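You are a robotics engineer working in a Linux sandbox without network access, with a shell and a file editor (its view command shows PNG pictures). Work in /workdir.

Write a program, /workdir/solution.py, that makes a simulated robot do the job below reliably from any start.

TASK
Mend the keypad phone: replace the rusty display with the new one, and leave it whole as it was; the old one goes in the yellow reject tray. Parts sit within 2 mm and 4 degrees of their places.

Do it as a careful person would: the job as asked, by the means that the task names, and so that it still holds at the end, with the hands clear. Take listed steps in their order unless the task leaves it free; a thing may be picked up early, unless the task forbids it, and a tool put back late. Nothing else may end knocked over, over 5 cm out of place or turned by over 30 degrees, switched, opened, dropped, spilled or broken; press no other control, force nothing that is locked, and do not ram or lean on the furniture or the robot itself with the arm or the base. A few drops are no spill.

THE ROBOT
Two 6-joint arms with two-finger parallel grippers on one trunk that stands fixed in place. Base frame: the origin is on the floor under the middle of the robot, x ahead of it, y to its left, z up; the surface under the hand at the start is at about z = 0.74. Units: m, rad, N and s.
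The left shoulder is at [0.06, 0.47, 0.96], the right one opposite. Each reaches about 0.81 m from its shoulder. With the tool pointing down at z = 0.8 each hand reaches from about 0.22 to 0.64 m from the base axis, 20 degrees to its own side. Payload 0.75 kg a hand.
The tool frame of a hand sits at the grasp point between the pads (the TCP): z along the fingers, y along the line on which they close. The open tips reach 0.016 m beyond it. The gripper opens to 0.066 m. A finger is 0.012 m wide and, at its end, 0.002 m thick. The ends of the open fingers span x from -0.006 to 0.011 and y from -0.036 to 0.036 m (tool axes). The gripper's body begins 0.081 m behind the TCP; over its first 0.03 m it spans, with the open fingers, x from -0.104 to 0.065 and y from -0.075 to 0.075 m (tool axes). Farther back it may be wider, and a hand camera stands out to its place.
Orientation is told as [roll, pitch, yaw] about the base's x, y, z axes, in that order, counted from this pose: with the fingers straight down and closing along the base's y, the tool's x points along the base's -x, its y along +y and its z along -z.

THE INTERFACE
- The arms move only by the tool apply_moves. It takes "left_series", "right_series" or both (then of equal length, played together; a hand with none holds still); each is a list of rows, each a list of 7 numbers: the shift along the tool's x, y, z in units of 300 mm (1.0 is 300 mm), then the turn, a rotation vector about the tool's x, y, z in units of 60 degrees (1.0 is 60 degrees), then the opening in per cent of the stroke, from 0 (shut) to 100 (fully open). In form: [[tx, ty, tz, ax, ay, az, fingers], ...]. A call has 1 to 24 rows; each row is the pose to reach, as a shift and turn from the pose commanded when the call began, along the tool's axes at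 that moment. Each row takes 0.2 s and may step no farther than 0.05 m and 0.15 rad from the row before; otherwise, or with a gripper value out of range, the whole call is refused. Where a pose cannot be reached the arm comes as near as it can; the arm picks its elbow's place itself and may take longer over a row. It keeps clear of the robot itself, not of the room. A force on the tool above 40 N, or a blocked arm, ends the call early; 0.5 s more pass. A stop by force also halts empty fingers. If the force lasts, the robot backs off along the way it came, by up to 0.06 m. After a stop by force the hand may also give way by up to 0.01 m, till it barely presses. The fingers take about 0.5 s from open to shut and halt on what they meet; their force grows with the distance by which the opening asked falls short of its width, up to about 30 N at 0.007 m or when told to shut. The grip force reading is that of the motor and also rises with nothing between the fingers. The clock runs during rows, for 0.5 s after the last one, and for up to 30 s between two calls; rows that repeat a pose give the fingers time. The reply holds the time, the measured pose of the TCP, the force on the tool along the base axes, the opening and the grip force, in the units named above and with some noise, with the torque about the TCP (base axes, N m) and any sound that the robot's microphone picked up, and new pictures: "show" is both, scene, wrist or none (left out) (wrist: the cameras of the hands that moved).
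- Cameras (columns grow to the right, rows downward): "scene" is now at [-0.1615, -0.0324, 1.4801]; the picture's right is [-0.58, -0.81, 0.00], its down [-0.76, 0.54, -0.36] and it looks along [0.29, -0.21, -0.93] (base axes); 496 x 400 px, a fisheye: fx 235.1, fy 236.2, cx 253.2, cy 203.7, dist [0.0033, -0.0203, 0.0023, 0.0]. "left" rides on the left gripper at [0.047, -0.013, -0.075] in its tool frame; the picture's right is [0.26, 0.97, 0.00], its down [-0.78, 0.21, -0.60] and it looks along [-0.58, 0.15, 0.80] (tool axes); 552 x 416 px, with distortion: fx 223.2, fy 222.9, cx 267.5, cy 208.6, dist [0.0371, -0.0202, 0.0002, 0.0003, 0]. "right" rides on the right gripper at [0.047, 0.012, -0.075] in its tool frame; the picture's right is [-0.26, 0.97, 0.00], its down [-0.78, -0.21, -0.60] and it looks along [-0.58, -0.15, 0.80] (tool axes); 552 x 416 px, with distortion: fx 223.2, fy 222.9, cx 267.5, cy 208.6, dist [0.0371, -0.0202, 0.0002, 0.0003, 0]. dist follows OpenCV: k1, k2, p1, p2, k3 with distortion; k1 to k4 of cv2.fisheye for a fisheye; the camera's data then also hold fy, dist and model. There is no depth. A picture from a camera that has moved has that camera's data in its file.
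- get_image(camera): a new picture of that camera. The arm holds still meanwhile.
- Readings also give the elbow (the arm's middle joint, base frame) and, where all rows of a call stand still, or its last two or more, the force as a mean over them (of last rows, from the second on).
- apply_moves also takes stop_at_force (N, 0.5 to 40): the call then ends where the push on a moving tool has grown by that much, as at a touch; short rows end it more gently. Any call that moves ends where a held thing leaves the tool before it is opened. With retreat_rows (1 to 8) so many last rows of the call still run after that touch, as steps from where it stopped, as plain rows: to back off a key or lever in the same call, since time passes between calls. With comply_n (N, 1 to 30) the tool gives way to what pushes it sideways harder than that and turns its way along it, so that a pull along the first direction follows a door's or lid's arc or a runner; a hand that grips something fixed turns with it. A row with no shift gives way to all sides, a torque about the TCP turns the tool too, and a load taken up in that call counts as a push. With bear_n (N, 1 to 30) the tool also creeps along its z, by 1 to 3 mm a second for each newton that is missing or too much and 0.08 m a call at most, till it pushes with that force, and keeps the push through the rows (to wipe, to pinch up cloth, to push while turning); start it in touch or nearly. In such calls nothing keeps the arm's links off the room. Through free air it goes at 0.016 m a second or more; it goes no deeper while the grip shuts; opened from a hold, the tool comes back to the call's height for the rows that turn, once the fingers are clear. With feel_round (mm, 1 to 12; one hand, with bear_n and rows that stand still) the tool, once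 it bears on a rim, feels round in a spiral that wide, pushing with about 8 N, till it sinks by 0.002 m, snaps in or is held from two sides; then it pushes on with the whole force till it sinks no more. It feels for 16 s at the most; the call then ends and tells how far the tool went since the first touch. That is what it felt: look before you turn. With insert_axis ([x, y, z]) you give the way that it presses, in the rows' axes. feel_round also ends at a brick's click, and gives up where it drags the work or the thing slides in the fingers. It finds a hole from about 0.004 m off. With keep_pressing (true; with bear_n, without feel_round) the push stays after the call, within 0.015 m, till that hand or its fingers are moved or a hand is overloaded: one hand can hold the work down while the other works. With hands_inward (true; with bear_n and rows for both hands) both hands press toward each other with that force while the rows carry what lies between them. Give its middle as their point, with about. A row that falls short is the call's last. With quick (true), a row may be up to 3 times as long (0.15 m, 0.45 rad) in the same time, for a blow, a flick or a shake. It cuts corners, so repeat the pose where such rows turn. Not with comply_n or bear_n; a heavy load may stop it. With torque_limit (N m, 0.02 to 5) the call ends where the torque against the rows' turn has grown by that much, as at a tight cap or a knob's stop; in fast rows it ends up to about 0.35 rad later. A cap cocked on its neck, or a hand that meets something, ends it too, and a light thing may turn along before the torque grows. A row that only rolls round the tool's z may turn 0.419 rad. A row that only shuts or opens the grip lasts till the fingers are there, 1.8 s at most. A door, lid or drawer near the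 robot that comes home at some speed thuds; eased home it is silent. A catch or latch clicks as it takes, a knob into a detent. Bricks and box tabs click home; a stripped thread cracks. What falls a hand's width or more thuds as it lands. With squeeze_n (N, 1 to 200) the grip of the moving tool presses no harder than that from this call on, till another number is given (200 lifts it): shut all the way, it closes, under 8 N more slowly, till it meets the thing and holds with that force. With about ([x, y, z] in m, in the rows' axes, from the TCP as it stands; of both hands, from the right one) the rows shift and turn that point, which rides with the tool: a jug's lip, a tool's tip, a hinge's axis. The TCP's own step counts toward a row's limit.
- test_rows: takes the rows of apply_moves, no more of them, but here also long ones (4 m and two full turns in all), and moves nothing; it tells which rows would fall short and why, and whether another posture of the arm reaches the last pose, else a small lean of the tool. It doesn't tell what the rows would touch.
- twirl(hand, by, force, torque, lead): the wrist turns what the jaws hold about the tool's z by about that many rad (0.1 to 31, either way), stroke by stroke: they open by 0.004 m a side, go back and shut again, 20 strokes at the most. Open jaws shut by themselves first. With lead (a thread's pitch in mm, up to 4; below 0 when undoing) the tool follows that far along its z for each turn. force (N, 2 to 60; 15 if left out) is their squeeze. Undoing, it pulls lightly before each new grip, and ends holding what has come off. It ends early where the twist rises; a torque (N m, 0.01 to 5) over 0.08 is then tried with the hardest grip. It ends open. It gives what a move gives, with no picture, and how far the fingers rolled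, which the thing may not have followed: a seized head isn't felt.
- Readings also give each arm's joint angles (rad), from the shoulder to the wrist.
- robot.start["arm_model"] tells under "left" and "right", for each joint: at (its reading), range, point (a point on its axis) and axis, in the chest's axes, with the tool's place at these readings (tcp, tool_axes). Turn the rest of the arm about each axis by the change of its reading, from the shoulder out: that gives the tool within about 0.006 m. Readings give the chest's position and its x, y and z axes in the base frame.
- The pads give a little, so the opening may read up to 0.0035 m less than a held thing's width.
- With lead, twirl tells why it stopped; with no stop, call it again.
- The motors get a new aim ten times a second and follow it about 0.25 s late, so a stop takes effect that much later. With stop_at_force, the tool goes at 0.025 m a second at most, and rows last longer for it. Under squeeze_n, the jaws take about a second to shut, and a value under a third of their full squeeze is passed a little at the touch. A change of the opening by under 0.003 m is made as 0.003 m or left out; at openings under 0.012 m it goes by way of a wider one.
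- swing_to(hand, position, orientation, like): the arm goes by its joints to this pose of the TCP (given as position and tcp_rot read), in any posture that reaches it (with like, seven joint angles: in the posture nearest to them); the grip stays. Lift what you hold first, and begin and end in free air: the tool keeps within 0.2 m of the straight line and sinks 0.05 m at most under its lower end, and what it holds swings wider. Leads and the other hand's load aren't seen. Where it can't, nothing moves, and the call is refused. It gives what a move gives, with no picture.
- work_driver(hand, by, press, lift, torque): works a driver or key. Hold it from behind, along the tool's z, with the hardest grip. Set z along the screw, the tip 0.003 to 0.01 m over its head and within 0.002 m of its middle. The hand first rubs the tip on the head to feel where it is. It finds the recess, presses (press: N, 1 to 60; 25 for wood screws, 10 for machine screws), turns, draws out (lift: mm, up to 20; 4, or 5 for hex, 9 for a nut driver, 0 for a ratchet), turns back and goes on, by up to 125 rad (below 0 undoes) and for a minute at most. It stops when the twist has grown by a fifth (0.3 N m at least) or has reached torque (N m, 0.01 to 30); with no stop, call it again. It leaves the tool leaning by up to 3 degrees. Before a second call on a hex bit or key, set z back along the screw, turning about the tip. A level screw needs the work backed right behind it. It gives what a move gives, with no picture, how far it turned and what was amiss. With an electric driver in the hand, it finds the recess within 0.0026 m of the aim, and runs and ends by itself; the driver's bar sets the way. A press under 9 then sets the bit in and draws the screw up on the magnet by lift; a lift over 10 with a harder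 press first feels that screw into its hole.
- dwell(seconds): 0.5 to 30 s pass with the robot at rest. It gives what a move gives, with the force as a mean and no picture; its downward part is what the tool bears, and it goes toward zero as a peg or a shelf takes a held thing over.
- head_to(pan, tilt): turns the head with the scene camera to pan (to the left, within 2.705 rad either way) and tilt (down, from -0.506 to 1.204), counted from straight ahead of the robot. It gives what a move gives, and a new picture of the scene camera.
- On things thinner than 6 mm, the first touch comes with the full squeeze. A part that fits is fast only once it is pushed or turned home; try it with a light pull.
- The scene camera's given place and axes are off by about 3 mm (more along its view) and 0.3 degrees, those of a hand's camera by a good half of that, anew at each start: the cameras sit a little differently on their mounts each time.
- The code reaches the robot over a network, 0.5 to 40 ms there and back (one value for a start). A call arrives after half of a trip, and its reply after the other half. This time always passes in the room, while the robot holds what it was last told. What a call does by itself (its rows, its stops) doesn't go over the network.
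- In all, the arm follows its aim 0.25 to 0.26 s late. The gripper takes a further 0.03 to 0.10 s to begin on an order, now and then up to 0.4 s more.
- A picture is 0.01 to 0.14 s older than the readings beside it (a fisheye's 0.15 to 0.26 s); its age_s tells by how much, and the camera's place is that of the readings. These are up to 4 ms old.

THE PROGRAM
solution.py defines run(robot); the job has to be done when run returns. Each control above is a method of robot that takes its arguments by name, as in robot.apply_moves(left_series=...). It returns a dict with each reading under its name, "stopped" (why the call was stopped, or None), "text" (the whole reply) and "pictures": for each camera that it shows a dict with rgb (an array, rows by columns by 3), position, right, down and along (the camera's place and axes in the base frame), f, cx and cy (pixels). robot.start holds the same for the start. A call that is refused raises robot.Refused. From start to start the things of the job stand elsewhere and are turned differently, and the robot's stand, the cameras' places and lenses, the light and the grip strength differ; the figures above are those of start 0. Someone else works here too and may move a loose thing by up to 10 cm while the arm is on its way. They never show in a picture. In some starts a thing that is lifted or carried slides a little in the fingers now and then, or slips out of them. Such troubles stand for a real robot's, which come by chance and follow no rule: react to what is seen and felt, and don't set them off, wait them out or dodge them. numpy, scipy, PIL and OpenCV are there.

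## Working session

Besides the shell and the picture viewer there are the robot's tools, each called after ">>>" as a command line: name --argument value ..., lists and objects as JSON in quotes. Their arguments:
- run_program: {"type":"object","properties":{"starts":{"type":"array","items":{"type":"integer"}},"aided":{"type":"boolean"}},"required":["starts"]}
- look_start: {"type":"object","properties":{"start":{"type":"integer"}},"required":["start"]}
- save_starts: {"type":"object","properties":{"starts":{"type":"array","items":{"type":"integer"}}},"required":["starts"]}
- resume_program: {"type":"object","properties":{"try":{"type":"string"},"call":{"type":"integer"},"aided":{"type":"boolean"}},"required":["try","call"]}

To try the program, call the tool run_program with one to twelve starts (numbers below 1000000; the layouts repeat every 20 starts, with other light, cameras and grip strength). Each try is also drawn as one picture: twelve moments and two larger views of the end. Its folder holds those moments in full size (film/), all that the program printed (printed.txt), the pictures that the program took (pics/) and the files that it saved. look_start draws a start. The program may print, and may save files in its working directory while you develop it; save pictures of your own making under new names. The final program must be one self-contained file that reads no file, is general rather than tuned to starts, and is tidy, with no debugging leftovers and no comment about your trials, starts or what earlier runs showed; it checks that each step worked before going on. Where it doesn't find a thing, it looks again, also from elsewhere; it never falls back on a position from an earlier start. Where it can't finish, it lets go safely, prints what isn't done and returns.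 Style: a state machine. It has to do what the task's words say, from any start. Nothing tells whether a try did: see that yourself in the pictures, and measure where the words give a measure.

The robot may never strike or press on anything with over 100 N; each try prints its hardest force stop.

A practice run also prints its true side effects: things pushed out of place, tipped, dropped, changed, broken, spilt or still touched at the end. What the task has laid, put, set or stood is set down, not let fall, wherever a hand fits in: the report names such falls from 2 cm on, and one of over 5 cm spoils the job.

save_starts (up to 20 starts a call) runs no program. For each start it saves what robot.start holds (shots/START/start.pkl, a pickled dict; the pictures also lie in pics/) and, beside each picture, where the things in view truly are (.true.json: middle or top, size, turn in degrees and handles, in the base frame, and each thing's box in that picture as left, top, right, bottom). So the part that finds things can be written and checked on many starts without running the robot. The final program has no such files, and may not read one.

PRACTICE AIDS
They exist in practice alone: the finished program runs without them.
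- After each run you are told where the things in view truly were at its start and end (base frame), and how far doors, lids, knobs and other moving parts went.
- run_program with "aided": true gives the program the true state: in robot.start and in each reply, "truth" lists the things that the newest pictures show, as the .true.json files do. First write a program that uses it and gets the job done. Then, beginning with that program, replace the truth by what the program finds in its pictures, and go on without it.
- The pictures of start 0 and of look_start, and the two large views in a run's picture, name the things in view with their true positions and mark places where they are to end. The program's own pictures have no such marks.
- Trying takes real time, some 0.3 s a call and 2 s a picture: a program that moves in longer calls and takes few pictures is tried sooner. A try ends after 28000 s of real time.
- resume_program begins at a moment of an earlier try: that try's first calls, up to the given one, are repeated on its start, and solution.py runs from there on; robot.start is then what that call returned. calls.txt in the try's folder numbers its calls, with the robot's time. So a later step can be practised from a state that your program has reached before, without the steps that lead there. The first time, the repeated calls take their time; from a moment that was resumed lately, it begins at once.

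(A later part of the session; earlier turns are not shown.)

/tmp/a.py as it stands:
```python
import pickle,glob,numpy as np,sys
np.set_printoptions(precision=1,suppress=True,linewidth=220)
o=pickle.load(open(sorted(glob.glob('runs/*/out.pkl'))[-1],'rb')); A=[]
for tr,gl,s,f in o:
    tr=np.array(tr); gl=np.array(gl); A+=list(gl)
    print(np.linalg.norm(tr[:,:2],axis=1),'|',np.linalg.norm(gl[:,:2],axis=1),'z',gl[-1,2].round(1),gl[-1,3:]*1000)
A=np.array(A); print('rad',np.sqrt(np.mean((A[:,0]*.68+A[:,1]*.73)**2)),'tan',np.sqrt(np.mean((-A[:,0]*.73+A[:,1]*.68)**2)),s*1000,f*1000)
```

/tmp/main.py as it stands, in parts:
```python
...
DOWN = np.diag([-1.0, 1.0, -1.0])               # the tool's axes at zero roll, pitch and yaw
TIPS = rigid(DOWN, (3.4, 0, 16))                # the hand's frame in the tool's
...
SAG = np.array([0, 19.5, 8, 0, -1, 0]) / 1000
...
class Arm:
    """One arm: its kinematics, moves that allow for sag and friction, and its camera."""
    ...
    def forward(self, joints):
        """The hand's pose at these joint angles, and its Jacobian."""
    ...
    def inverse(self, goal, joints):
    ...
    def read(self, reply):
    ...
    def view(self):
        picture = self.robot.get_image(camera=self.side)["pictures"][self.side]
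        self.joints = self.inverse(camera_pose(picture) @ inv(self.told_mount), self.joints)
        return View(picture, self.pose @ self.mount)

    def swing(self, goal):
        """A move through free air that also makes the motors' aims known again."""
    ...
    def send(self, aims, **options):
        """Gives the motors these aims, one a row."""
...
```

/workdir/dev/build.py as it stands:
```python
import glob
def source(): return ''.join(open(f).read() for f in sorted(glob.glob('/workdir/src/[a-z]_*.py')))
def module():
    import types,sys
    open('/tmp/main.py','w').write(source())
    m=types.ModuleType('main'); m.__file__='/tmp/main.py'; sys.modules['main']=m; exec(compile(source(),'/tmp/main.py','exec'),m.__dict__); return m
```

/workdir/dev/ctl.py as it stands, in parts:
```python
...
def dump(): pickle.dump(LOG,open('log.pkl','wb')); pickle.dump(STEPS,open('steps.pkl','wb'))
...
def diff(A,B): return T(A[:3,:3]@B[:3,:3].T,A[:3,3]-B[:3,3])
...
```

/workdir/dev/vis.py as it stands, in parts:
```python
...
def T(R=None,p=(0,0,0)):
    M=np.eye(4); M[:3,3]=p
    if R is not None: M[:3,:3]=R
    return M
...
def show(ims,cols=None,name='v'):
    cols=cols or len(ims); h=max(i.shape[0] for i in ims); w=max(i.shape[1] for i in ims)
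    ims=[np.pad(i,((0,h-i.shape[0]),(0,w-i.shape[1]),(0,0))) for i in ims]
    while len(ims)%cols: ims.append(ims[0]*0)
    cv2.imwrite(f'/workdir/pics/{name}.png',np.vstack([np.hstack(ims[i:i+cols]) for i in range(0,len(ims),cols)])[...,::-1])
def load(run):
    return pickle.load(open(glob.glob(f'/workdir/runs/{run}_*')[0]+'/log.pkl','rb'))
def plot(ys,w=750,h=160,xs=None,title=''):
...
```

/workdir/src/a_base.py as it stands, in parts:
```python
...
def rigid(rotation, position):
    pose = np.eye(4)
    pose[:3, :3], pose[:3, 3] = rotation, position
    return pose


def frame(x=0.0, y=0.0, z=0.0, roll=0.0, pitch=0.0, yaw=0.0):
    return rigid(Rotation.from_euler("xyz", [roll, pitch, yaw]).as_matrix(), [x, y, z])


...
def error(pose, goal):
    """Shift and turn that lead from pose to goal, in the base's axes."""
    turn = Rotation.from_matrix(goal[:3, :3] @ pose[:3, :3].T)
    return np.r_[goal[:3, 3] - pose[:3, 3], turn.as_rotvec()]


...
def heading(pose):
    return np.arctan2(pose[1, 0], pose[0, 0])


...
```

```bash
cd /workdir; python3 /tmp/a.py
```

```text
[0.8 0.6 1.2 1.  1.1 1.  1.9 1.8 1.7 0.5 0.4] | [0.5 0.5 0.3 0.5 0.8 0.4 0.1] z -0.2 [-18.   11.    2.1]
[2.5 1.5 0.9 1.3 0.9 0.8 0.7 0.6 1.9 0.1 0.4 0.4 0.7] | [0.8 1.8 1.4 1.  0.6] z -0.9 [ 11.  -10.    4.1]
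[0.3 1.2 1.8 0.7 0.6 0.5 0.3 1.2 0.7 0.1 1.4 1.5 2.1] | [1.3 0.8 0.7 0.8 0.6 0.6 0.7 0.3 0.6 1.5 0.7 1.6] z 0.7 [ 2. 23. -0.]
[0.7 1.3 1.7 1.8 0.7 1.6 1.4 0.5 0.5 0.3] | [0.9 0.4 0.9 0.5] z -0.7 [-5. 12.  2.]
[0.7 1.2 1.1 1.7 0.2 0.2 0.1 0.2 0.6 0.6 0.4 0.2 0.2] | [1.1 0.4 0.2 0.1 0.3 0.2 0.3 0.7] z -0.2 [ 26.  -14.   -1.8]
[1.1 0.8 1.9 1.1 1.  1.  0.7 0.7 0.5 0.3] | [0.1 0.4 0.2 0.5 0.  0.2] z 0.3 [ 18.  -24.   -1.8]
[0.3 0.5 0.4] | [0.7 0.6 0.5] z -0.6 [-4.  5.  0.]
[0.9 0.7 0.5 0.5 0.2] | [0.8 1.  0.7 0.7 0.5] z -1.5 [0. 3. 0.]
[1.1 1.7 0.8 0.5 1.5 0.3] | [0.6 0.6 0.5 0.9 0.8 0.6 1.2] z -2.5 [ 14.  -14.    2.1]
[0.7 0.5 0.8 0.5 0.3] | [0.9 0.9 1.3 1.3 0.2] z -0.4 [ 0.  1. -2.]
[1.1 1.1 0.4 0.4] | [0.5 0.2 0.5 0.1 0.5] z -0.1 [ 23.  -12.    2.1]
[1.5 1.  1.8 1.3 0.8 0.4] | [1.3 0.4 1.7 0.3] z -0.1 [ 9. -9.  2.]
[1.3 1.5 1.5 0.3] | [1.5 0.7 1.7 0.5] z -0.4 [ 7. -7. -2.]
[1.4 0.8 1.  0.7 0.4] | [0.7 0.3 0.3 0.3 0.2 0.4 0.5 0.8] z -1.0 [-11.   7.   1.]
[1.5 1.4 0.6 0.5 0.3] | [1.4 0.4 0.9 0.8 1.  0.3 0.2 0.2 0.1 0.5 1.6] z -1.7 [12. -7.  1.]
[0.7 2.3 2.5 1.5 0.4 0.3] | [0.6 0.3 0.5 1.  0.7 0.6 0.2] z 0.2 [ 8. -8.  0.]
rad 0.6819871566129228 tan 0.35923329581853547 [ 1.3 19.6  3.   0.1  5.2  0. ] [ 2.2 13.   8.5  2.1  4.8  2.7]
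```

```bash
cd /workdir; cat > solution.py <<'E'
import sys,pickle; sys.path.insert(0,'/workdir/dev')
import build; M=build.module(); from main import *
def run(robot):
    R=Arm(robot,'right'); L=Arm(robot,'left'); out={}
    L.swing(frame(300,380,960))
    rad=np.array([.67,.74,0]); tan=np.array([-.74,.67,0]); d=-.3*rad+.8*tan-[0,0,1]
    for name,k,w in (('none',1,(0,0,0)),('pitch',1,.0007*tan),('y',1,(0,.0007,0)),('yaw',1,(0,0,-.0007)),('small',.3,(0,0,0))):
        R.swing(frame(385,-110,900)); P=R.forward(R.aim)[0]; out[name]=[]
        P[:3,3]+=12*d; R.send([R.inverse(P,R.aim)])
        for i in range(45):
            G=rigid(Rotation.from_rotvec(np.array(w)*i).as_matrix()@P[:3,:3],P[:3,3]+d*k*i)
            R.send([R.inverse(G,R.aim)]); e=error(G,R.pose)
            out[name].append([e[:3]@rad,e[:3]@tan,e[2],e[3:]@tan*1000,e[3:]@rad*1000,e[5]*1000,*e[:3]])
    pickle.dump(out,open('out.pkl','wb'))
E
cat > /tmp/a.py <<'E'
import sys; sys.path.insert(0,'dev')
from vis import *
o=pickle.load(open(sorted(glob.glob('runs/*/out.pkl'))[-1],'rb')); ims=[]
for k,v in o.items():
    v=np.array(v); v-=v.mean(0)
    ims+=[plot(list(v.T[:3]),w=750,h=180,title=k+' rad tan z'),plot(list(v.T[3:6]),w=750,h=180,title='pitch roll yaw')]
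show(ims,2)
E
```

```text
(no output)
```

>>> run_program --starts '[3]' --aided true

```text
start 3: the program ran to its end; ended at 175 s after 236 calls; force stops 0; side effects: none; picture: runs/017_start3/film.png
truly, at the start (base frame, m): new display middle [0.445, 0.033, 0.757], turned -121.0 degrees; front shell middle [0.385, -0.16, 0.771], turned -90.0 degrees; battery cover middle [0.385, -0.16, 0.778], turned -90.0 degrees; rejects top [0.305, 0.03, 0.744], turned -87.0 degrees; yellow reject tray middle [0.305, 0.03, 0.751], turned -87.0 degrees; parts board middle [0.445, 0.033, 0.747], turned -120.0 degrees; parts board middle [0.355, -0.36, 0.747], turned -90.0 degrees; leaflet middle [0.66, -0.118, 0.873], turned -83.0 degrees; yellow small plug middle [0.431, 0.304, 0.744], turned -90.0 degrees; orange keypad phone middle [0.546, 0.278, 0.772], turned -90.0 degrees; yellow lead middle [0.289, 0.325, 0.742]; yellow wide plug middle [0.431, 0.346, 0.744], turned -90.0 degrees; purple phone middle [0.567, 0.366, 0.772], turned -90.0 degrees
truly, at the end (base frame, m): new display middle [0.445, 0.033, 0.757], turned -121.0 degrees; front shell middle [0.385, -0.16, 0.771], turned -90.0 degrees; battery cover middle [0.385, -0.16, 0.778], turned -90.0 degrees; rejects top [0.305, 0.03, 0.744], turned -87.0 degrees; yellow reject tray middle [0.305, 0.03, 0.751], turned -87.0 degrees; parts board middle [0.445, 0.033, 0.747], turned -120.0 degrees; yellow lead middle [0.289, 0.325, 0.742]; yellow wide plug middle [0.431, 0.346, 0.744], turned -90.0 degrees; brown pin plug middle [0.435, 0.422, 0.744], turned -90.0 degrees; yellow small plug middle [0.431, 0.304, 0.744], turned -90.0 degrees; leaflet middle [0.66, -0.118, 0.873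], turned -83.0 degrees; parts board middle [0.355, -0.36, 0.747], turned -90.0 degrees; orange keypad phone middle [0.546, 0.278, 0.772], turned -90.0 degrees; purple phone middle [0.567, 0.366, 0.772], turned -90.0 degrees; green phone middle [0.564, 0.454, 0.772], turned -90.0 degrees
```

```bash
cd /workdir; python3 /tmp/a.py
```

```text
(no output)
```

View /workdir/pics/v.png

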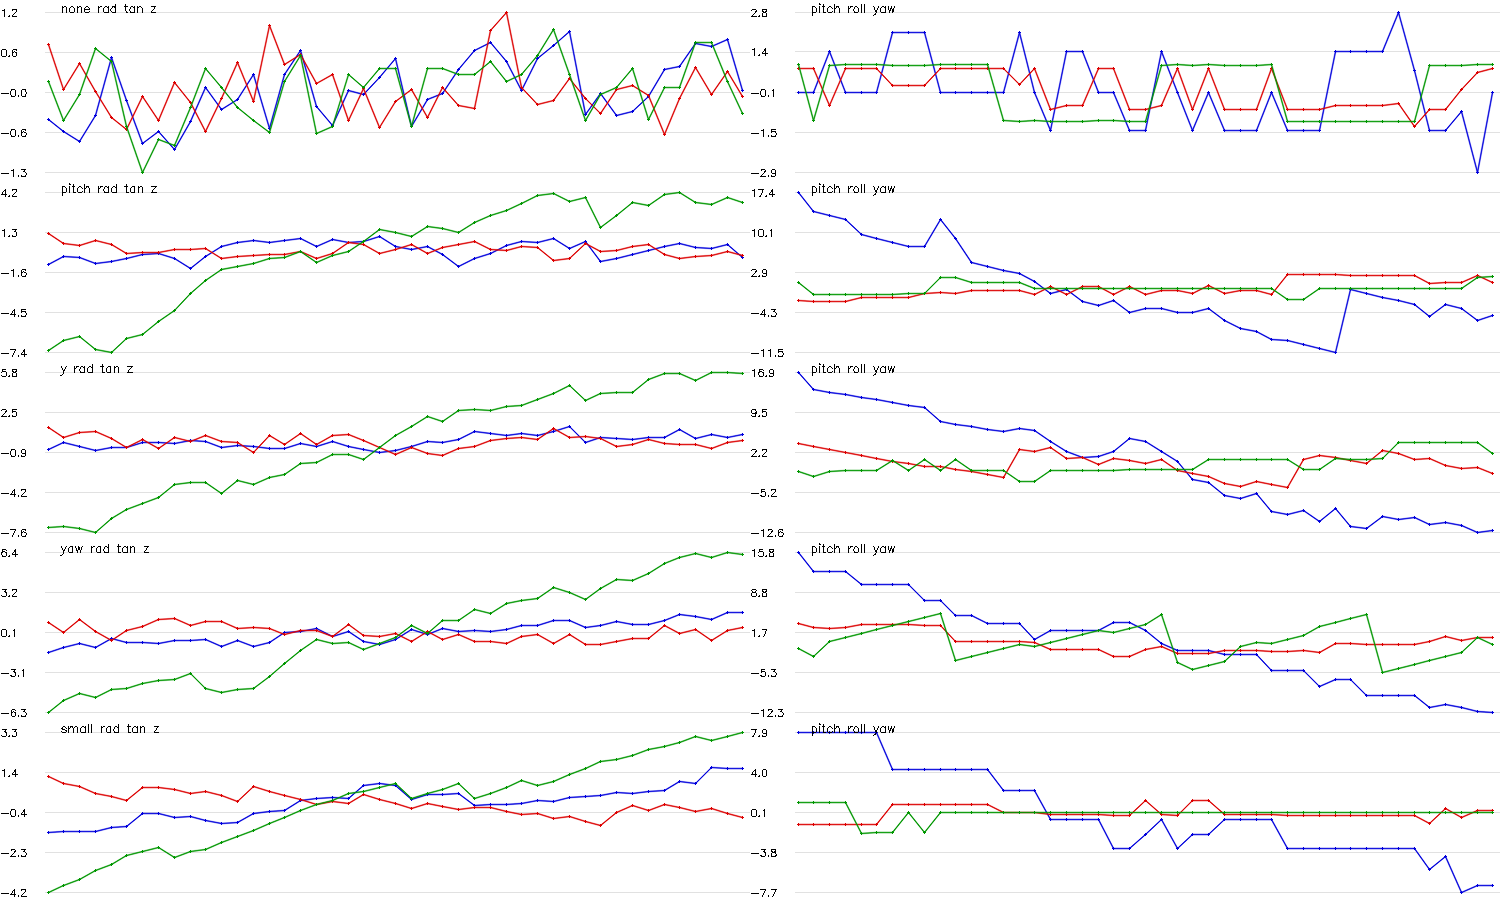

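```bash
cd /workdir; cat > /tmp/a.py <<'E'
import sys,pickle,glob; sys.path.insert(0,'dev')
import build; build.module(); from main import *
np.set_printoptions(precision=2,suppress=True,linewidth=200)
o=pickle.load(open(glob.glob('runs/017*/out.pkl')[0],'rb'))
class Rb: start=pickle.load(open('shots/3/start.pkl','rb'))
R=Arm(Rb,'right'); aim=R.inverse(frame(385,-110,900),R.joints)-SAG; P=R.forward(aim)[0]
rad=np.array([.67,.74,0]); tan=np.array([-.74,.67,0]); d=-.3*rad+.8*tan-[0,0,1]; P[:3,3]+=12*d
t=(P@inv(TIPS)); print(t[:3,3],Rotation.from_matrix(t[:3,:3]@DOWN).as_euler('xyz')*1000)
from scipy.signal import detrend
for name,k in (('none',1),('yaw',1),('small',.3)):
    v=np.array(o[name]); c=t[:3,3]+np.outer(np.arange(45),d*k)
    for nm,col in (('rad',0),('tan',1),('z',2)):
        y=detrend(v[:,col]); A=np.c_[np.round(c)-c,np.ones(45),np.arange(45)]; x,*_=np.linalg.lstsq(A[:,[0,1,3,4]],y,rcond=None)
        F=np.abs(np.fft.rfft(y*np.hanning(45),450))/11; f=np.arange(len(F))/450; F[:20]=0
        print(name,nm,'sd',y.std().round(2),'coef',x[:2],'res',(y-A[:,[0,1,3,4]]@x).std().round(2),'peak',f[F.argmax()].round(3),F.max().round(2))
print(np.array(o['none'])[:,6:9].T)
E
python3 /tmp/a.py
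```

```text
[ 380.72 -104.22  915.88] [ 19.57 -17.86  -0.17]
none rad sd 0.41 coef [0.23 0.28] res 0.39 peak 0.178 0.32
none tan sd 0.42 coef [0.14 0.1 ] res 0.41 peak 0.071 0.39
none z sd 0.45 coef [-0.02  0.26] res 0.44 peak 0.187 0.32
yaw rad sd 0.33 coef [ 0.1  -0.01] res 0.33 peak 0.127 0.34
yaw tan sd 0.49 coef [0.09 0.1 ] res 0.49 peak 0.356 0.22
yaw z sd 0.67 coef [-0.13 -0.01] res 0.67 peak 0.089 0.56
small rad sd 0.39 coef [-0.07  0.05] res 0.39 peak 0.044 0.53
small tan sd 0.27 coef [-0.13  0.04] res 0.27 peak 0.167 0.13
small z sd 0.43 coef [ 0.03 -0.28] res 0.42 peak 0.044 0.61
[[-0.65 -0.25 -0.66 -0.07  0.82  0.52 -0.31  0.09 -0.52 -0.01  0.68  0.08 -0.23  0.46 -0.96  0.05  0.17 -0.07 -0.37  0.52  0.11  0.74  0.63 -0.21  0.38  0.11  0.57  0.8  -0.01 -0.42  0.14  0.67
   0.76  0.65  0.01  0.41 -0.1  -0.11  0.17  0.9   0.5   0.4   0.67  0.48  0.24]
 [-1.31 -1.92 -1.77 -1.75 -1.36 -1.98 -2.13 -2.24 -2.05 -1.94 -1.85 -1.76 -1.28 -1.38 -1.23 -1.01 -0.63 -1.57 -1.69 -1.77 -1.48 -1.7  -1.21 -1.86 -1.84 -1.46 -1.37 -1.19 -0.3  -0.32 -1.43 -1.24
  -1.05 -0.66 -1.81 -1.72 -1.74 -1.65 -1.58 -1.68 -1.27 -0.68 -1.   -0.68 -1.52]
 [-3.15 -3.75 -3.35 -2.65 -2.85 -3.85 -4.55 -4.05 -4.15 -3.55 -2.95 -3.25 -3.55 -3.75 -3.95 -3.15 -2.76 -3.95 -3.85 -3.05 -3.25 -2.96 -2.96 -3.85 -2.95 -2.96 -3.05 -3.06 -2.86 -3.16 -3.05 -2.76
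  -2.36 -3.06 -3.75 -3.35 -3.25 -2.95 -3.75 -3.26 -3.26 -2.56 -2.56 -3.16 -3.65]]
```

```bash
cd /workdir; cat > solution.py <<'E'
import sys,pickle; sys.path.insert(0,'/workdir/dev')
import build; M=build.module(); from main import *
from scipy.signal import detrend
np.set_printoptions(precision=2,suppress=True,linewidth=200)
def run(robot):
    R=Arm(robot,'right'); L=Arm(robot,'left'); out={}
    L.swing(frame(300,380,960))
    rad=np.array([.67,.74,0]); tan=np.array([-.74,.67,0])
    def swing(G):
        tool=G@inv(TIPS); R.aim=R.inverse(G,R.aim)
        R.read(robot.swing_to(hand='right',position=(tool[:3,3]/1000).tolist(),orientation=Rotation.from_matrix(tool[:3,:3]@DOWN).as_euler('xyz').tolist()))
    def rows(n,h):
        def f(G):
            a=R.inverse(G,R.aim); R.send([R.aim+(a-R.aim)*min(k/n,1) for k in range(1,n+h+1)])
        return f
    for dn,d in (('slant',-.3*rad+.8*tan-[0,0,1]),('plumb',np.array([0,0,-1.]))):
      for name,f in (('swing',swing),('1row',rows(1,0)),('1+3',rows(1,3)),('4row',rows(4,0))):
        swing(frame(385,-110,900)); P=frame(385,-110,845); swing(P); P[:3,3]+=10*d; f(P); X=[]
        for i in range(1,31):
            G=P.copy(); G[:3,3]+=d*i*.93; f(G); e=error(G,R.pose); X.append([e[:3]@rad,e[:3]@tan,e[2],e[3:]@tan*1000])
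        X=np.array(X); print(dn,name,'sd',detrend(X,axis=0).std(0),'step',np.diff(X,axis=0).std(0),'trend',X[-3:].mean(0)-X[:3].mean(0)); out[dn+name]=X
    rng=np.random.default_rng(0); swing(frame(385,-110,900))
    for D in (12,22,32,60):
        X=[]
        for i in range(12):
            y=rng.uniform(-.015,.015); R.send([R.inverse(frame(385,-110,900,yaw=y+k/1000),R.aim) for k in (D+60,D,D,0)]); R.view(); X.append((heading(R.pose)-y)*1000)
        print('detour',D,np.array(X).round(1))
    pickle.dump(out,open('out.pkl','wb'))
E
```

```text
(no output)
```

>>> run_program --starts '[3]' --aided true

```text
start 3: the program ran to its end; ended at 340 s after 362 calls; force stops 0; side effects: none; picture: runs/018_start3/film.png
truly, at the start (base frame, m): new display middle [0.445, 0.033, 0.757], turned -121.0 degrees; front shell middle [0.385, -0.16, 0.771], turned -90.0 degrees; battery cover middle [0.385, -0.16, 0.778], turned -90.0 degrees; rejects top [0.305, 0.03, 0.744], turned -87.0 degrees; yellow reject tray middle [0.305, 0.03, 0.751], turned -87.0 degrees; parts board middle [0.445, 0.033, 0.747], turned -120.0 degrees; parts board middle [0.355, -0.36, 0.747], turned -90.0 degrees; leaflet middle [0.66, -0.118, 0.873], turned -83.0 degrees; yellow small plug middle [0.431, 0.304, 0.744], turned -90.0 degrees; orange keypad phone middle [0.546, 0.278, 0.772], turned -90.0 degrees; yellow lead middle [0.289, 0.325, 0.742]; yellow wide plug middle [0.431, 0.346, 0.744], turned -90.0 degrees; purple phone middle [0.567, 0.366, 0.772], turned -90.0 degrees
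truly, at the end (base frame, m): new display middle [0.445, 0.033, 0.757], turned -121.0 degrees; front shell middle [0.385, -0.16, 0.771], turned -90.0 degrees; battery cover middle [0.385, -0.16, 0.778], turned -90.0 degrees; rejects top [0.305, 0.03, 0.744], turned -87.0 degrees; parts board middle [0.445, 0.033, 0.747], turned -120.0 degrees; yellow reject tray middle [0.305, 0.03, 0.751], turned -87.0 degrees; yellow lead middle [0.289, 0.325, 0.742]; yellow wide plug middle [0.431, 0.346, 0.744], turned -90.0 degrees; brown pin plug middle [0.435, 0.422, 0.744], turned -90.0 degrees; yellow small plug middle [0.431, 0.304, 0.744], turned -90.0 degrees; leaflet middle [0.66, -0.118, 0.873], turned -83.0 degrees; parts board middle [0.355, -0.36, 0.747], turned -90.0 degrees; orange keypad phone middle [0.546, 0.278, 0.772], turned -90.0 degrees; purple phone middle [0.567, 0.366, 0.772], turned -90.0 degrees; green phone middle [0.564, 0.454, 0.772], turned -90.0 degrees
slant swing sd [0.34 0.32 0.38 1.42] step [0.34 0.44 0.4  1.14] trend [-0.42  0.06 -0.06  2.47]
slant 1row sd [0.28 0.38 0.29 1.32] step [0.37 0.46 0.37 1.6 ] trend [ 1.19 -0.64  1.31  0.99]
slant 1+3 sd [0.3  0.32 0.5  1.23] step [0.38 0.52 0.51 1.45] trend [ 0.4  -0.85  0.78  1.43]
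slant 4row sd [0.3  0.44 0.45 1.44] step [0.4  0.52 0.56 1.58] trend [ 0.44 -0.6   1.18  1.43]
plumb swing sd [0.38 0.11 0.33 1.25] step [0.24 0.17 0.35 1.4 ] trend [-0.38 -0.03  0.14  0.  ]
plumb 1row sd [0.4  0.1  0.43 1.37] step [0.36 0.11 0.48 0.91] trend [-0.21  0.25  1.41 -0.94]
plumb 1+3 sd [0.34 0.12 0.53 1.63] step [0.32 0.13 0.49 2.09] trend [0.02 0.3  0.15 1.19]
plumb 4row sd [0.32 0.13 0.42 1.61] step [0.35 0.16 0.47 1.92] trend [-0.01  0.06  1.11 -1.93]
detour 12 [ 8.6  3.6  9.9  2.7 -1.6  2.7  4.9  2.7  7.7  2.1  1.2  5.1]
detour 22 [7.6 4.8 4.3 4.1 5.4 3.9 2.4 2.  5.4 1.  0.7 2.9]
detour 32 [-0.8  3.   4.8  2.6  8.4 -0.8  4.5  3.4  1.4  0.7  5.4  4.6]
detour 60 [ 2.7  3.9  0.1  2.5  2.3  8.3  5.9  5.7 -1.2  6.2  2.7  5.2]
```

```bash
cd /workdir; cat > /tmp/a.py <<'E'
import numpy as np
np.set_printoptions(precision=1,suppress=True,linewidth=250)
y=np.random.default_rng(0).uniform(-.015,.015,48)*1000
r=np.array([[float(x) for x in l.split('[')[1].strip(']\n').split()] for l in open('runs/018_start3/printed.txt') if l.startswith('detour')]).ravel()
for k in range(4):
    s=slice(12*k,12*k+12); o=np.argsort(y[s]); print('cmd',y[s][o]); print('got',(y+r)[s][o])
E
python3 /tmp/a.py
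```

```text
cmd [-14.9 -14.5 -13.8  -6.9   1.3   3.2   4.1   6.9   9.4   9.5  12.4  13.1]
got [ -9.8 -11.8  -3.9  -3.3   9.    8.1  12.7   9.6   7.8  10.7  15.1  15.2]
cmd [-14.2 -14.  -11.3  -9.7  -6.   -2.3   1.2   4.4   5.1   6.9  10.7  10.9]
got [ -8.8  -9.2 -10.3  -5.6  -3.6  -0.3   5.1   7.3   5.8  11.2  18.3  16.3]
cmd [-10.9  -5.7  -3.5  -3.3   0.8   3.5   4.5   5.6   5.7   6.6  14.4  14.9]
got [-9.5 -1.1 -0.5  0.1  6.2  2.7  3.7 14.  10.2  7.3 17.  19.7]
cmd [-8.2 -5.3 -4.9 -4.3 -3.3 -0.4  2.1  2.8  3.7 11.7 11.7 13. ]
got [-5.5  3.   0.8 -1.8 -4.5  2.3  4.4  8.7  8.9 15.6 17.9 13.1]
```

```bash
cd /workdir; ls; ls src dev runs; wc -l src/* dev/*.py; cat src/a_base.py
```

```text
dev
lay.py
pics
runs
shots
solution.py
src
start0
tile.py
dev:
__pycache__
base.py
build.py
cal1.py
cal2.py
ctl.py
kin.py
trk.py
vis.py
x1.py

runs:
002_start1
003_start0
004_start0
005_start6
006_start10
007_start10
008_start10
009_start10
010_start10
011_start3
012_start3
013_start3
014_start3
015_start3
016_start3
017_start3
018_start3

src:
a_base.py
b_shapes.py
c_view.py
d_arm.py
   84 src/a_base.py
  102 src/b_shapes.py
  157 src/c_view.py
  161 src/d_arm.py
   41 dev/base.py
    6 dev/build.py
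   58 dev/cal1.py
   43 dev/cal2.py
   54 dev/ctl.py
   22 dev/kin.py
  109 dev/trk.py
   60 dev/vis.py
   16 dev/x1.py
  913 total
"""Mends the keypad phone: its rusty display is swapped for the new one.

Cover, battery, chassis and board are lifted out and laid on the rails, the rusty
display goes into the reject tray, and the new display and the four parts go back in.
Every thing is located by fitting a model of its edges to the hand cameras' pictures.

Lengths are in mm and angles in rad. A pose is a 4 x 4 matrix. A thing's own frame sits
at the middle of its underside, x along the phone toward its lens, z up. A hand's frame
sits between its fingertips, with the base's axes when the fingers point down.
"""
from collections import namedtuple
from itertools import product

import cv2
import numpy as np
from numpy.linalg import inv, norm, solve
from scipy.ndimage import gaussian_filter1d
from scipy.spatial.transform import Rotation

TABLE = 740.0                   # height of the table top


class Trouble(Exception):
    """A step did not work out; it may be tried again."""


# ---------------------------------------------------------------- geometry

def rigid(rotation, position):
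    pose = np.eye(4)
    pose[:3, :3], pose[:3, 3] = rotation, position
    return pose


def frame(x=0.0, y=0.0, z=0.0, roll=0.0, pitch=0.0, yaw=0.0):
    return rigid(Rotation.from_euler("xyz", [roll, pitch, yaw]).as_matrix(), [x, y, z])


def from_axes(axes, position):
    """The pose with these roughly orthogonal axes, at a position given in metres."""
    u, _, v = np.linalg.svd(np.transpose(axes))
    return rigid(u @ v, 1000 * np.array(position))


def twist(vector):
    """The pose that shifts by vector[:3] and turns by the rotation vector vector[3:]."""
    return rigid(Rotation.from_rotvec(vector[3:]).as_matrix(), vector[:3])


def offset(origin, pose):
    """Shift and turn that lead from origin to pose, in origin's axes."""
    change = inv(origin) @ pose
    return np.r_[change[:3, 3], Rotation.from_matrix(change[:3, :3]).as_rotvec()]


def error(pose, goal):
    """Shift and turn that lead from pose to goal, in the base's axes."""
    turn = Rotation.from_matrix(goal[:3, :3] @ pose[:3, :3].T)
    return np.r_[goal[:3, 3] - pose[:3, 3], turn.as_rotvec()]


def apply(pose, points):
    return np.asarray(points) @ pose[:3, :3].T + pose[:3, 3]


def heading(pose):
    return np.arctan2(pose[1, 0], pose[0, 0])


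def slope(pose):
    return np.arccos(np.clip(pose[2, 2], -1, 1))


def flat(pose, z):
    """The level pose at height z with the place and heading of this one."""
    return frame(pose[0, 3], pose[1, 3], z, yaw=heading(pose))


def spread(shift, tilt, turn=None, rise=None):
    """Covariance of a pose from its standard deviations."""
    rise = shift if rise is None else rise
    turn = tilt if turn is None else turn
    return np.diag(np.square([shift, shift, rise, tilt, tilt, turn]))
```

```bash
cd /workdir; cat src/b_shapes.py src/c_view.py
```

```text
# ---------------------------------------------------------------- what things look like

# An edge is told by the mix of red, green and blue that is stronger on its inner side.
BRIGHT, DARK, PALE, RED, NOT_RED, GREEN, BLUE, ORANGE, YELLOW, GREY = range(10)
MIXES = np.array([(.33, .34, .33), (-.33, -.34, -.33), (0, .2, .8), (1, -.5, -.5),
                  (-1, .5, .5), (-.8, 1, -.2), (-1, 0, 1), (1, 0, -1), (.5, .5, -1),
                  (-.9, -.3, .6)], np.float32)

# Columns of a table of edge points. FACING is 1 where the point only shows if the side
# face beside it is turned to the camera, -1 where it only shows if it is not, else 0.
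POINT, TANGENT, OUTWARD, COLOUR, FACING = slice(0, 3), slice(3, 6), slice(6, 9), 9, 10

# edges: the table of edge points; solids: boxes (x0, x1, y0, y1, z0, z1) that hide things
Shape = namedtuple("Shape", "edges solids")


def line(start, end, outward, colour, pace=2.0, facing=0):
    start, run = np.array(start, float), np.subtract(end, start)
    count = max(1, round(norm(run) / pace))
    points = start + np.outer((np.arange(count) + 0.5) / count, run)
    return np.c_[points, np.tile(np.r_[run / norm(run), outward, colour, facing], (count, 1))]


def ring(x, y, z, radius, colour, count=12):
    angles = (np.arange(count) + 0.5) * 2 * np.pi / count
    outward = np.c_[np.cos(angles), np.sin(angles), np.zeros(count)]
    return np.c_[[x, y, z] + radius * outward, np.cross([0, 0, 1], outward), outward,
                 np.tile([colour, 0], (count, 1))]


def patch(x0, x1, half, z, colour, corner=1.0, sides="near far left right", **options):
    """The rim of a level rectangle that reaches from -half to half in y."""
    rims = {"near": ((x0, corner - half, z), (x0, half - corner, z), (-1, 0, 0)),
            "far": ((x1, corner - half, z), (x1, half - corner, z), (1, 0, 0)),
            "left": ((x0 + corner, half, z), (x1 - corner, half, z), (0, 1, 0)),
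            "right": ((x0 + corner, -half, z), (x1 - corner, -half, z), (0, -1, 0))}
    return np.vstack([line(*rims[side], colour, **options) for side in sides.split()])


def slab(length, width, height, colour, corner, pace):
    """The outline of an upright box: the foot of its seen faces, the top of the others."""
    return np.vstack([patch(-length / 2, length / 2, width / 2, z, colour, corner,
                            pace=pace, facing=facing) for z, facing in ((0, 1), (height, -1))])


def shape(edges, solids=()):
    return Shape(np.vstack(edges), np.reshape(solids, (-1, 6)).astype(float))


JIG = shape(
    [slab(176, 84, 6.5, DARK, 7, 2.5),
     patch(-69.3, -58.4, 17, 29.1, ORANGE), patch(58.4, 69.3, 17, 29.1, ORANGE),
     *(ring(x, y, 6.5, 3.35, BRIGHT) for x in (-76.4, 76.4) for y in (-32.2, 32.2))],
    [(-57, 57, -24, 24, 26, 29.5), (-69, 69, -16.8, 16.8, 7, 28), (70, 96, -9, 9, 18, 38)])
KEYPAD = shape(
    [patch(-46.4, -6.2, 19.1, 32.9, BRIGHT, 4),
     *(ring(-26.24 + 7.01 * i, 12.03 * j, 32.9, 1.43, DARK, 4)
       for i in range(-2, 3) for j in (-1, 0, 1))])
RAILS = shape([slab(150, 250, 4, GREY, 10, 4)])
TRAY = shape([slab(90, 110, 22, YELLOW, 10, 3)])

COVER = shape(
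    [patch(-58, 58, 25, 15.5, RED, 5), ring(38.4, 0, 15.5, 5.56, NOT_RED, 24)],
    [(-57.5, 57.5, -24.5, 24.5, 0, 15)])
BATTERY = shape(
    [patch(-26.5, 18.2, 17, 5.1, BLUE, sides="near left right"),
     patch(18.2, 26.5, 17, 5.1, ORANGE), patch(-22.1, -13.8, 9.2, 5.1, BRIGHT)],
    [(-26, 26, -16.5, 16.5, 0, 4.8)])
CHASSIS = shape(
    [patch(-56, 56, 23, 5, PALE, 4), patch(-23, -8.8, 15.1, 5, BRIGHT),
     ring(38.5, 0, 9.15, 4.3, DARK, 24)[np.r_[0:5, 19:24]],
     patch(16, 28.9, 9, 7.8, DARK, 3, sides="far", pace=1)],
    [(-55.5, 55.5, -22.5, 22.5, 0.5, 4.5)])
BOARD = shape(
    [patch(-54, -3, 21, 1, GREEN, sides="near left right"),
     patch(27, 54, 21, 1, GREEN, sides="far left right"),
     patch(-2.4, 25.8, 20.2, 3, PALE), patch(-30.6, -14.4, 13.1, 2.4, ORANGE)],
    [(-53.5, 53.5, -20.5, 20.5, 0, 0.7), (-1.5, 25, -20, 20, 1, 2.7)])
DISPLAY = shape(
    [patch(-23, 23, 19, 4, PALE, pace=1.6),
     patch(-22, -5.4, 7.94, 4, ORANGE, sides="far left right", pace=1.3),
     patch(-13.25, -8.1, 5, 4.2, DARK, pace=1.3)],
    [(-22.5, 22.5, -18.5, 18.5, 0, 3.5)])


def finger_lines(width, side):
    """Tip corners of a finger, and how its near and far outlines run up from them."""
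    y = side * width / 2
    return (np.array([-4.67, y + side * 3.89, 0]), np.array([-6.36, side * 11.71, 30]),
            np.array([4.67, y, 0]), np.array([11.0, side * 3.07, 30]))


def fingers(width):
    edges = []
    for side in (-1, 1):
        near, near_run, far, far_run = finger_lines(width, side)
        edges += [line(far - (1.2, 0, 0), far - (8.2, 0, 0), (0, -side, -1), DARK, 0.9),
                  line(near + 0.08 * near_run, near + near_run, (-1, 0, 0), DARK, 1.5),
                  line(far + 0.08 * far_run, far + far_run, (1, -side, 0), DARK, 1.5)]
    return shape(edges)


# ---------------------------------------------------------------- seeing

# score: the share of the edge points in view that were found; count: how many were in view
Fit = namedtuple("Fit", "pose cov score count")


class View:
    """One picture and the pose of the camera that took it."""

    def __init__(self, picture, pose):
        self.picture, self.pose = picture, pose
        rgb = picture["rgb"].astype(np.float32)
        self.rgb = rgb * (150 / max(np.percentile(rgb, 75), 40))
        self.hidden = np.zeros(rgb.shape[:2], np.uint8)

    def project(self, points):
        """Pixel coordinates of points in the base frame."""
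        picture, k = self.picture, self.picture["dist"]
        local = apply(inv(self.pose), points)
        xy = local[..., :2] / np.maximum(local[..., 2:], 1.0)
        r2 = np.sum(xy ** 2, axis=-1, keepdims=True) + 1e-12
        if picture["model"] == "fisheye":
            angle = np.arctan(np.sqrt(r2))
            xy = xy * angle * np.polyval([*k[::-1], 1], angle ** 2) / np.sqrt(r2)
        else:
            r2, skew = np.minimum(r2, 3.0), np.array([k[3], k[2]])
            gain = np.polyval([k[4], k[1], k[0], 1], r2) + 2 * (xy @ skew)[..., None]
            xy = xy * gain + r2 * skew
        return xy * [picture["f"], picture["fy"]] + [picture["cx"], picture["cy"]]

    def hide(self, points):
        """Marks what lies behind the hull of these points as hidden."""
        hull = cv2.convexHull(np.clip(self.project(points), -3000, 3000).astype(np.int32))
        cv2.fillConvexPoly(self.hidden, hull, 1)
        cv2.polylines(self.hidden, [hull], True, 1, 9)

    def shows(self, pixels):
        rows, columns = self.hidden.shape
        inside = np.all((pixels > 3) & (pixels < [columns - 4, rows - 4]), axis=-1)
        u, v = np.moveaxis(np.clip(pixels, 0, [columns - 1, rows - 1]).astype(int), -1, 0)
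        return inside & (self.hidden[v, u] == 0)

    def sample(self, pixels, blur=0.0):
        rgb = cv2.GaussianBlur(self.rgb, (0, 0), blur) if blur else self.rgb
        return cv2.remap(rgb, pixels.astype(np.float32), None, cv2.INTER_LINEAR,
                         borderMode=cv2.BORDER_REPLICATE)

    def visible(self, body, pose, blockers=()):
        """The edge points of a body that should show; blockers are (solids, pose) pairs."""
        edges, eye = body.edges, self.pose[:3, 3]
        points = apply(pose, edges[:, POINT])
        toward = np.sum(edges[:, OUTWARD] * (apply(inv(pose), eye) - edges[:, POINT]), axis=1)
        keep = self.shows(self.project(points)) & (toward * edges[:, FACING] >= 0)
        for solids, place in [(body.solids, pose), *blockers]:
            local = apply(inv(place), points)
            ray = apply(inv(place), eye) - local + 1e-9
            for box in solids:
                ends = np.array([(box[0::2] - local) / ray, (box[1::2] - local) / ray])
                enter, leave = ends.min(axis=0).max(axis=1), ends.max(axis=0).min(axis=1)
                keep &= ~((enter < leave) & (leave > 0.01) & (enter < 1))
        return edges[keep]

    def seek(self, edges, pose, reach):
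        """Seeks each edge point across its edge: where it is, the normal, and a weight."""
        pixels = self.project(apply(pose, edges[:, POINT]))
        along, out = (self.project(apply(pose, edges[:, POINT] + 0.1 * edges[:, way])) - pixels
                      for way in (TANGENT, OUTWARD))
        along /= norm(along, axis=1, keepdims=True) + 1e-9
        normal = along[:, ::-1] * [1, -1]
        normal *= np.sign(np.sum(normal * out, axis=1, keepdims=True))
        steps = np.arange(-reach - 2, reach + 2.01, 0.5)
        across = pixels[:, None] + normal[:, None] * steps[:, None]
        profile = np.mean([self.sample(across + k * along[:, None]) for k in (-1.2, 0, 1.2)], 0)
        profile = np.einsum("nsc,nc->ns", profile, MIXES[edges[:, COLOUR].astype(int)])
        fall = -2 * gaussian_filter1d(profile, 1.4, axis=1, order=1, mode="nearest")
        before, here, after = fall[:, :-2], fall[:, 1:-1], fall[:, 2:]
        steps = steps[1:-1]
        peaks = (here >= before) & (here > after) & (here > 2.5) & (np.abs(steps) <= reach)
        merit = peaks * np.sqrt(np.abs(here)) * np.exp(-0.5 * (steps / (0.8 * reach)) ** 2)
        best = np.arange(len(edges)), merit.argmax(axis=1)
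        bend = np.minimum(before[best] - 2 * here[best] + after[best], -1e-6)
        shift = steps[best[1]] + 0.5 * np.clip(0.5 * (before - after)[best] / bend, -0.5, 0.5)
        weight = (merit[best] > 0) * np.clip(here[best] / 12, 0.2, 1)
        return pixels + normal * shift[:, None], normal, weight

    def fit(self, body, guess, cov, blockers=(), reach=8.0):
        """The body's most likely pose, given a guess and its covariance (own axes)."""
        change, prior = np.zeros(6), inv(cov)
        probes = np.diag([1e-3] * 3 + [1e-5] * 3)
        for reach in np.geomspace(reach, 2, 3 + int(reach / 3)):
            edges = self.visible(body, guess @ twist(change), blockers)
            if len(edges) < 15:
                return Fit(guess, cov, 0.0, len(edges))
            found, normal, weight = self.seek(edges, guess @ twist(change), reach)

            def misses(vector):
                pixels = self.project(apply(guess @ twist(vector), edges[:, POINT]))
                return np.sum((pixels - found) * normal, axis=1)

            miss = misses(change)
            jacobian = np.transpose([(misses(change + p) - miss) / p.sum() for p in probes])
            for scale in np.maximum(reach / np.arange(2, 6), 0.5):
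                trust = weight / (1 + (miss / scale) ** 2) ** 2 / max(reach / 3, 1) ** 2
                information = jacobian.T @ (jacobian * trust[:, None]) + prior
                change = change - solve(information, jacobian.T @ (trust * miss) + prior @ change)
                miss = misses(change)
        score = np.mean((np.abs(miss) < 1) & (weight > 0))
        return Fit(guess @ twist(change), inv(information), score, len(edges))

    def from_above(self, centre, size, cell):
        """The picture laid on the level plane through centre: colours, and where they hold."""
        steps = cell * np.arange(-size, size + 1)
        grid = np.stack(np.meshgrid(steps, steps, [0], indexing="ij"), axis=-1)[:, :, 0]
        pixels = self.project(grid + centre)
        per_cell = cell * self.picture["f"] / norm(self.pose[:3, 3] - centre)
        return self.sample(pixels, 0.4 * per_cell), self.shows(pixels)

    def sweep(self, body, guess, radius, cell, swing=np.pi, count=4):
        """Tries a level body at all places and headings round a guess; gives the best poses."""
        edges = body.edges[body.edges[:, FACING] <= 0]
        edges = edges[::1 + len(edges) // 80]
        top, extent = np.median(edges[:, 2]), norm(edges[:, :2], axis=1).max()
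        inner, margin = int(radius / cell), int(extent / cell) + 2
        rgb, valid = self.from_above(guess[:3, 3] + [0, 0, top], inner + margin, cell)
        answers = {}
        for colour in set(edges[:, COLOUR]):
            fall = -np.array(np.gradient(rgb @ MIXES[int(colour)]))
            fall *= valid / (norm(fall, axis=0) + 3)
            for way in range(16):
                match = fall[0] * np.cos(way * np.pi / 8) + fall[1] * np.sin(way * np.pi / 8)
                match = np.maximum(match, 0).astype(np.float32) ** 3
                answers[colour, way] = match + cv2.dilate(match, np.ones((3, 3), np.uint8))
        pace = min(1.5 * cell / extent, 0.15)
        yaws = heading(guess) + pace * np.arange(-int(swing / pace), int(swing / pace) + 1)
        size = 2 * inner + 1
        scores = np.zeros((len(yaws), size, size), np.float32)
        for score, yaw in zip(scores, yaws):
            turn = frame(yaw=yaw)
            cells = np.rint(apply(turn, edges[:, POINT])[:, :2] / cell).astype(int) + margin
            out = apply(turn, edges[:, OUTWARD])
            ways = np.rint(np.arctan2(out[:, 1], out[:, 0]) * 8 / np.pi).astype(int) % 16
            for (i, j), colour, way in zip(cells, edges[:, COLOUR], ways):
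                score += answers[colour, way][i:i + size, j:j + size]
        found, near = [], int(0.3 * extent / cell) + 1
        for _ in range(count):
            k, i, j = np.unravel_index(scores.argmax(), scores.shape)
            x, y = guess[:2, 3] + cell * (np.array([i, j]) - inner)
            found.append((scores[k, i, j] / len(edges) / 2, frame(x, y, guess[2, 3], yaw=yaws[k])))
            alike = np.cos(yaws - yaws[k]) > 0
            scores[alike, max(i - near, 0):i + near + 1, max(j - near, 0):j + near + 1] = 0
        return found


def camera_pose(picture):
    return from_axes([picture["right"], picture["down"], picture["along"]], picture["position"])
```

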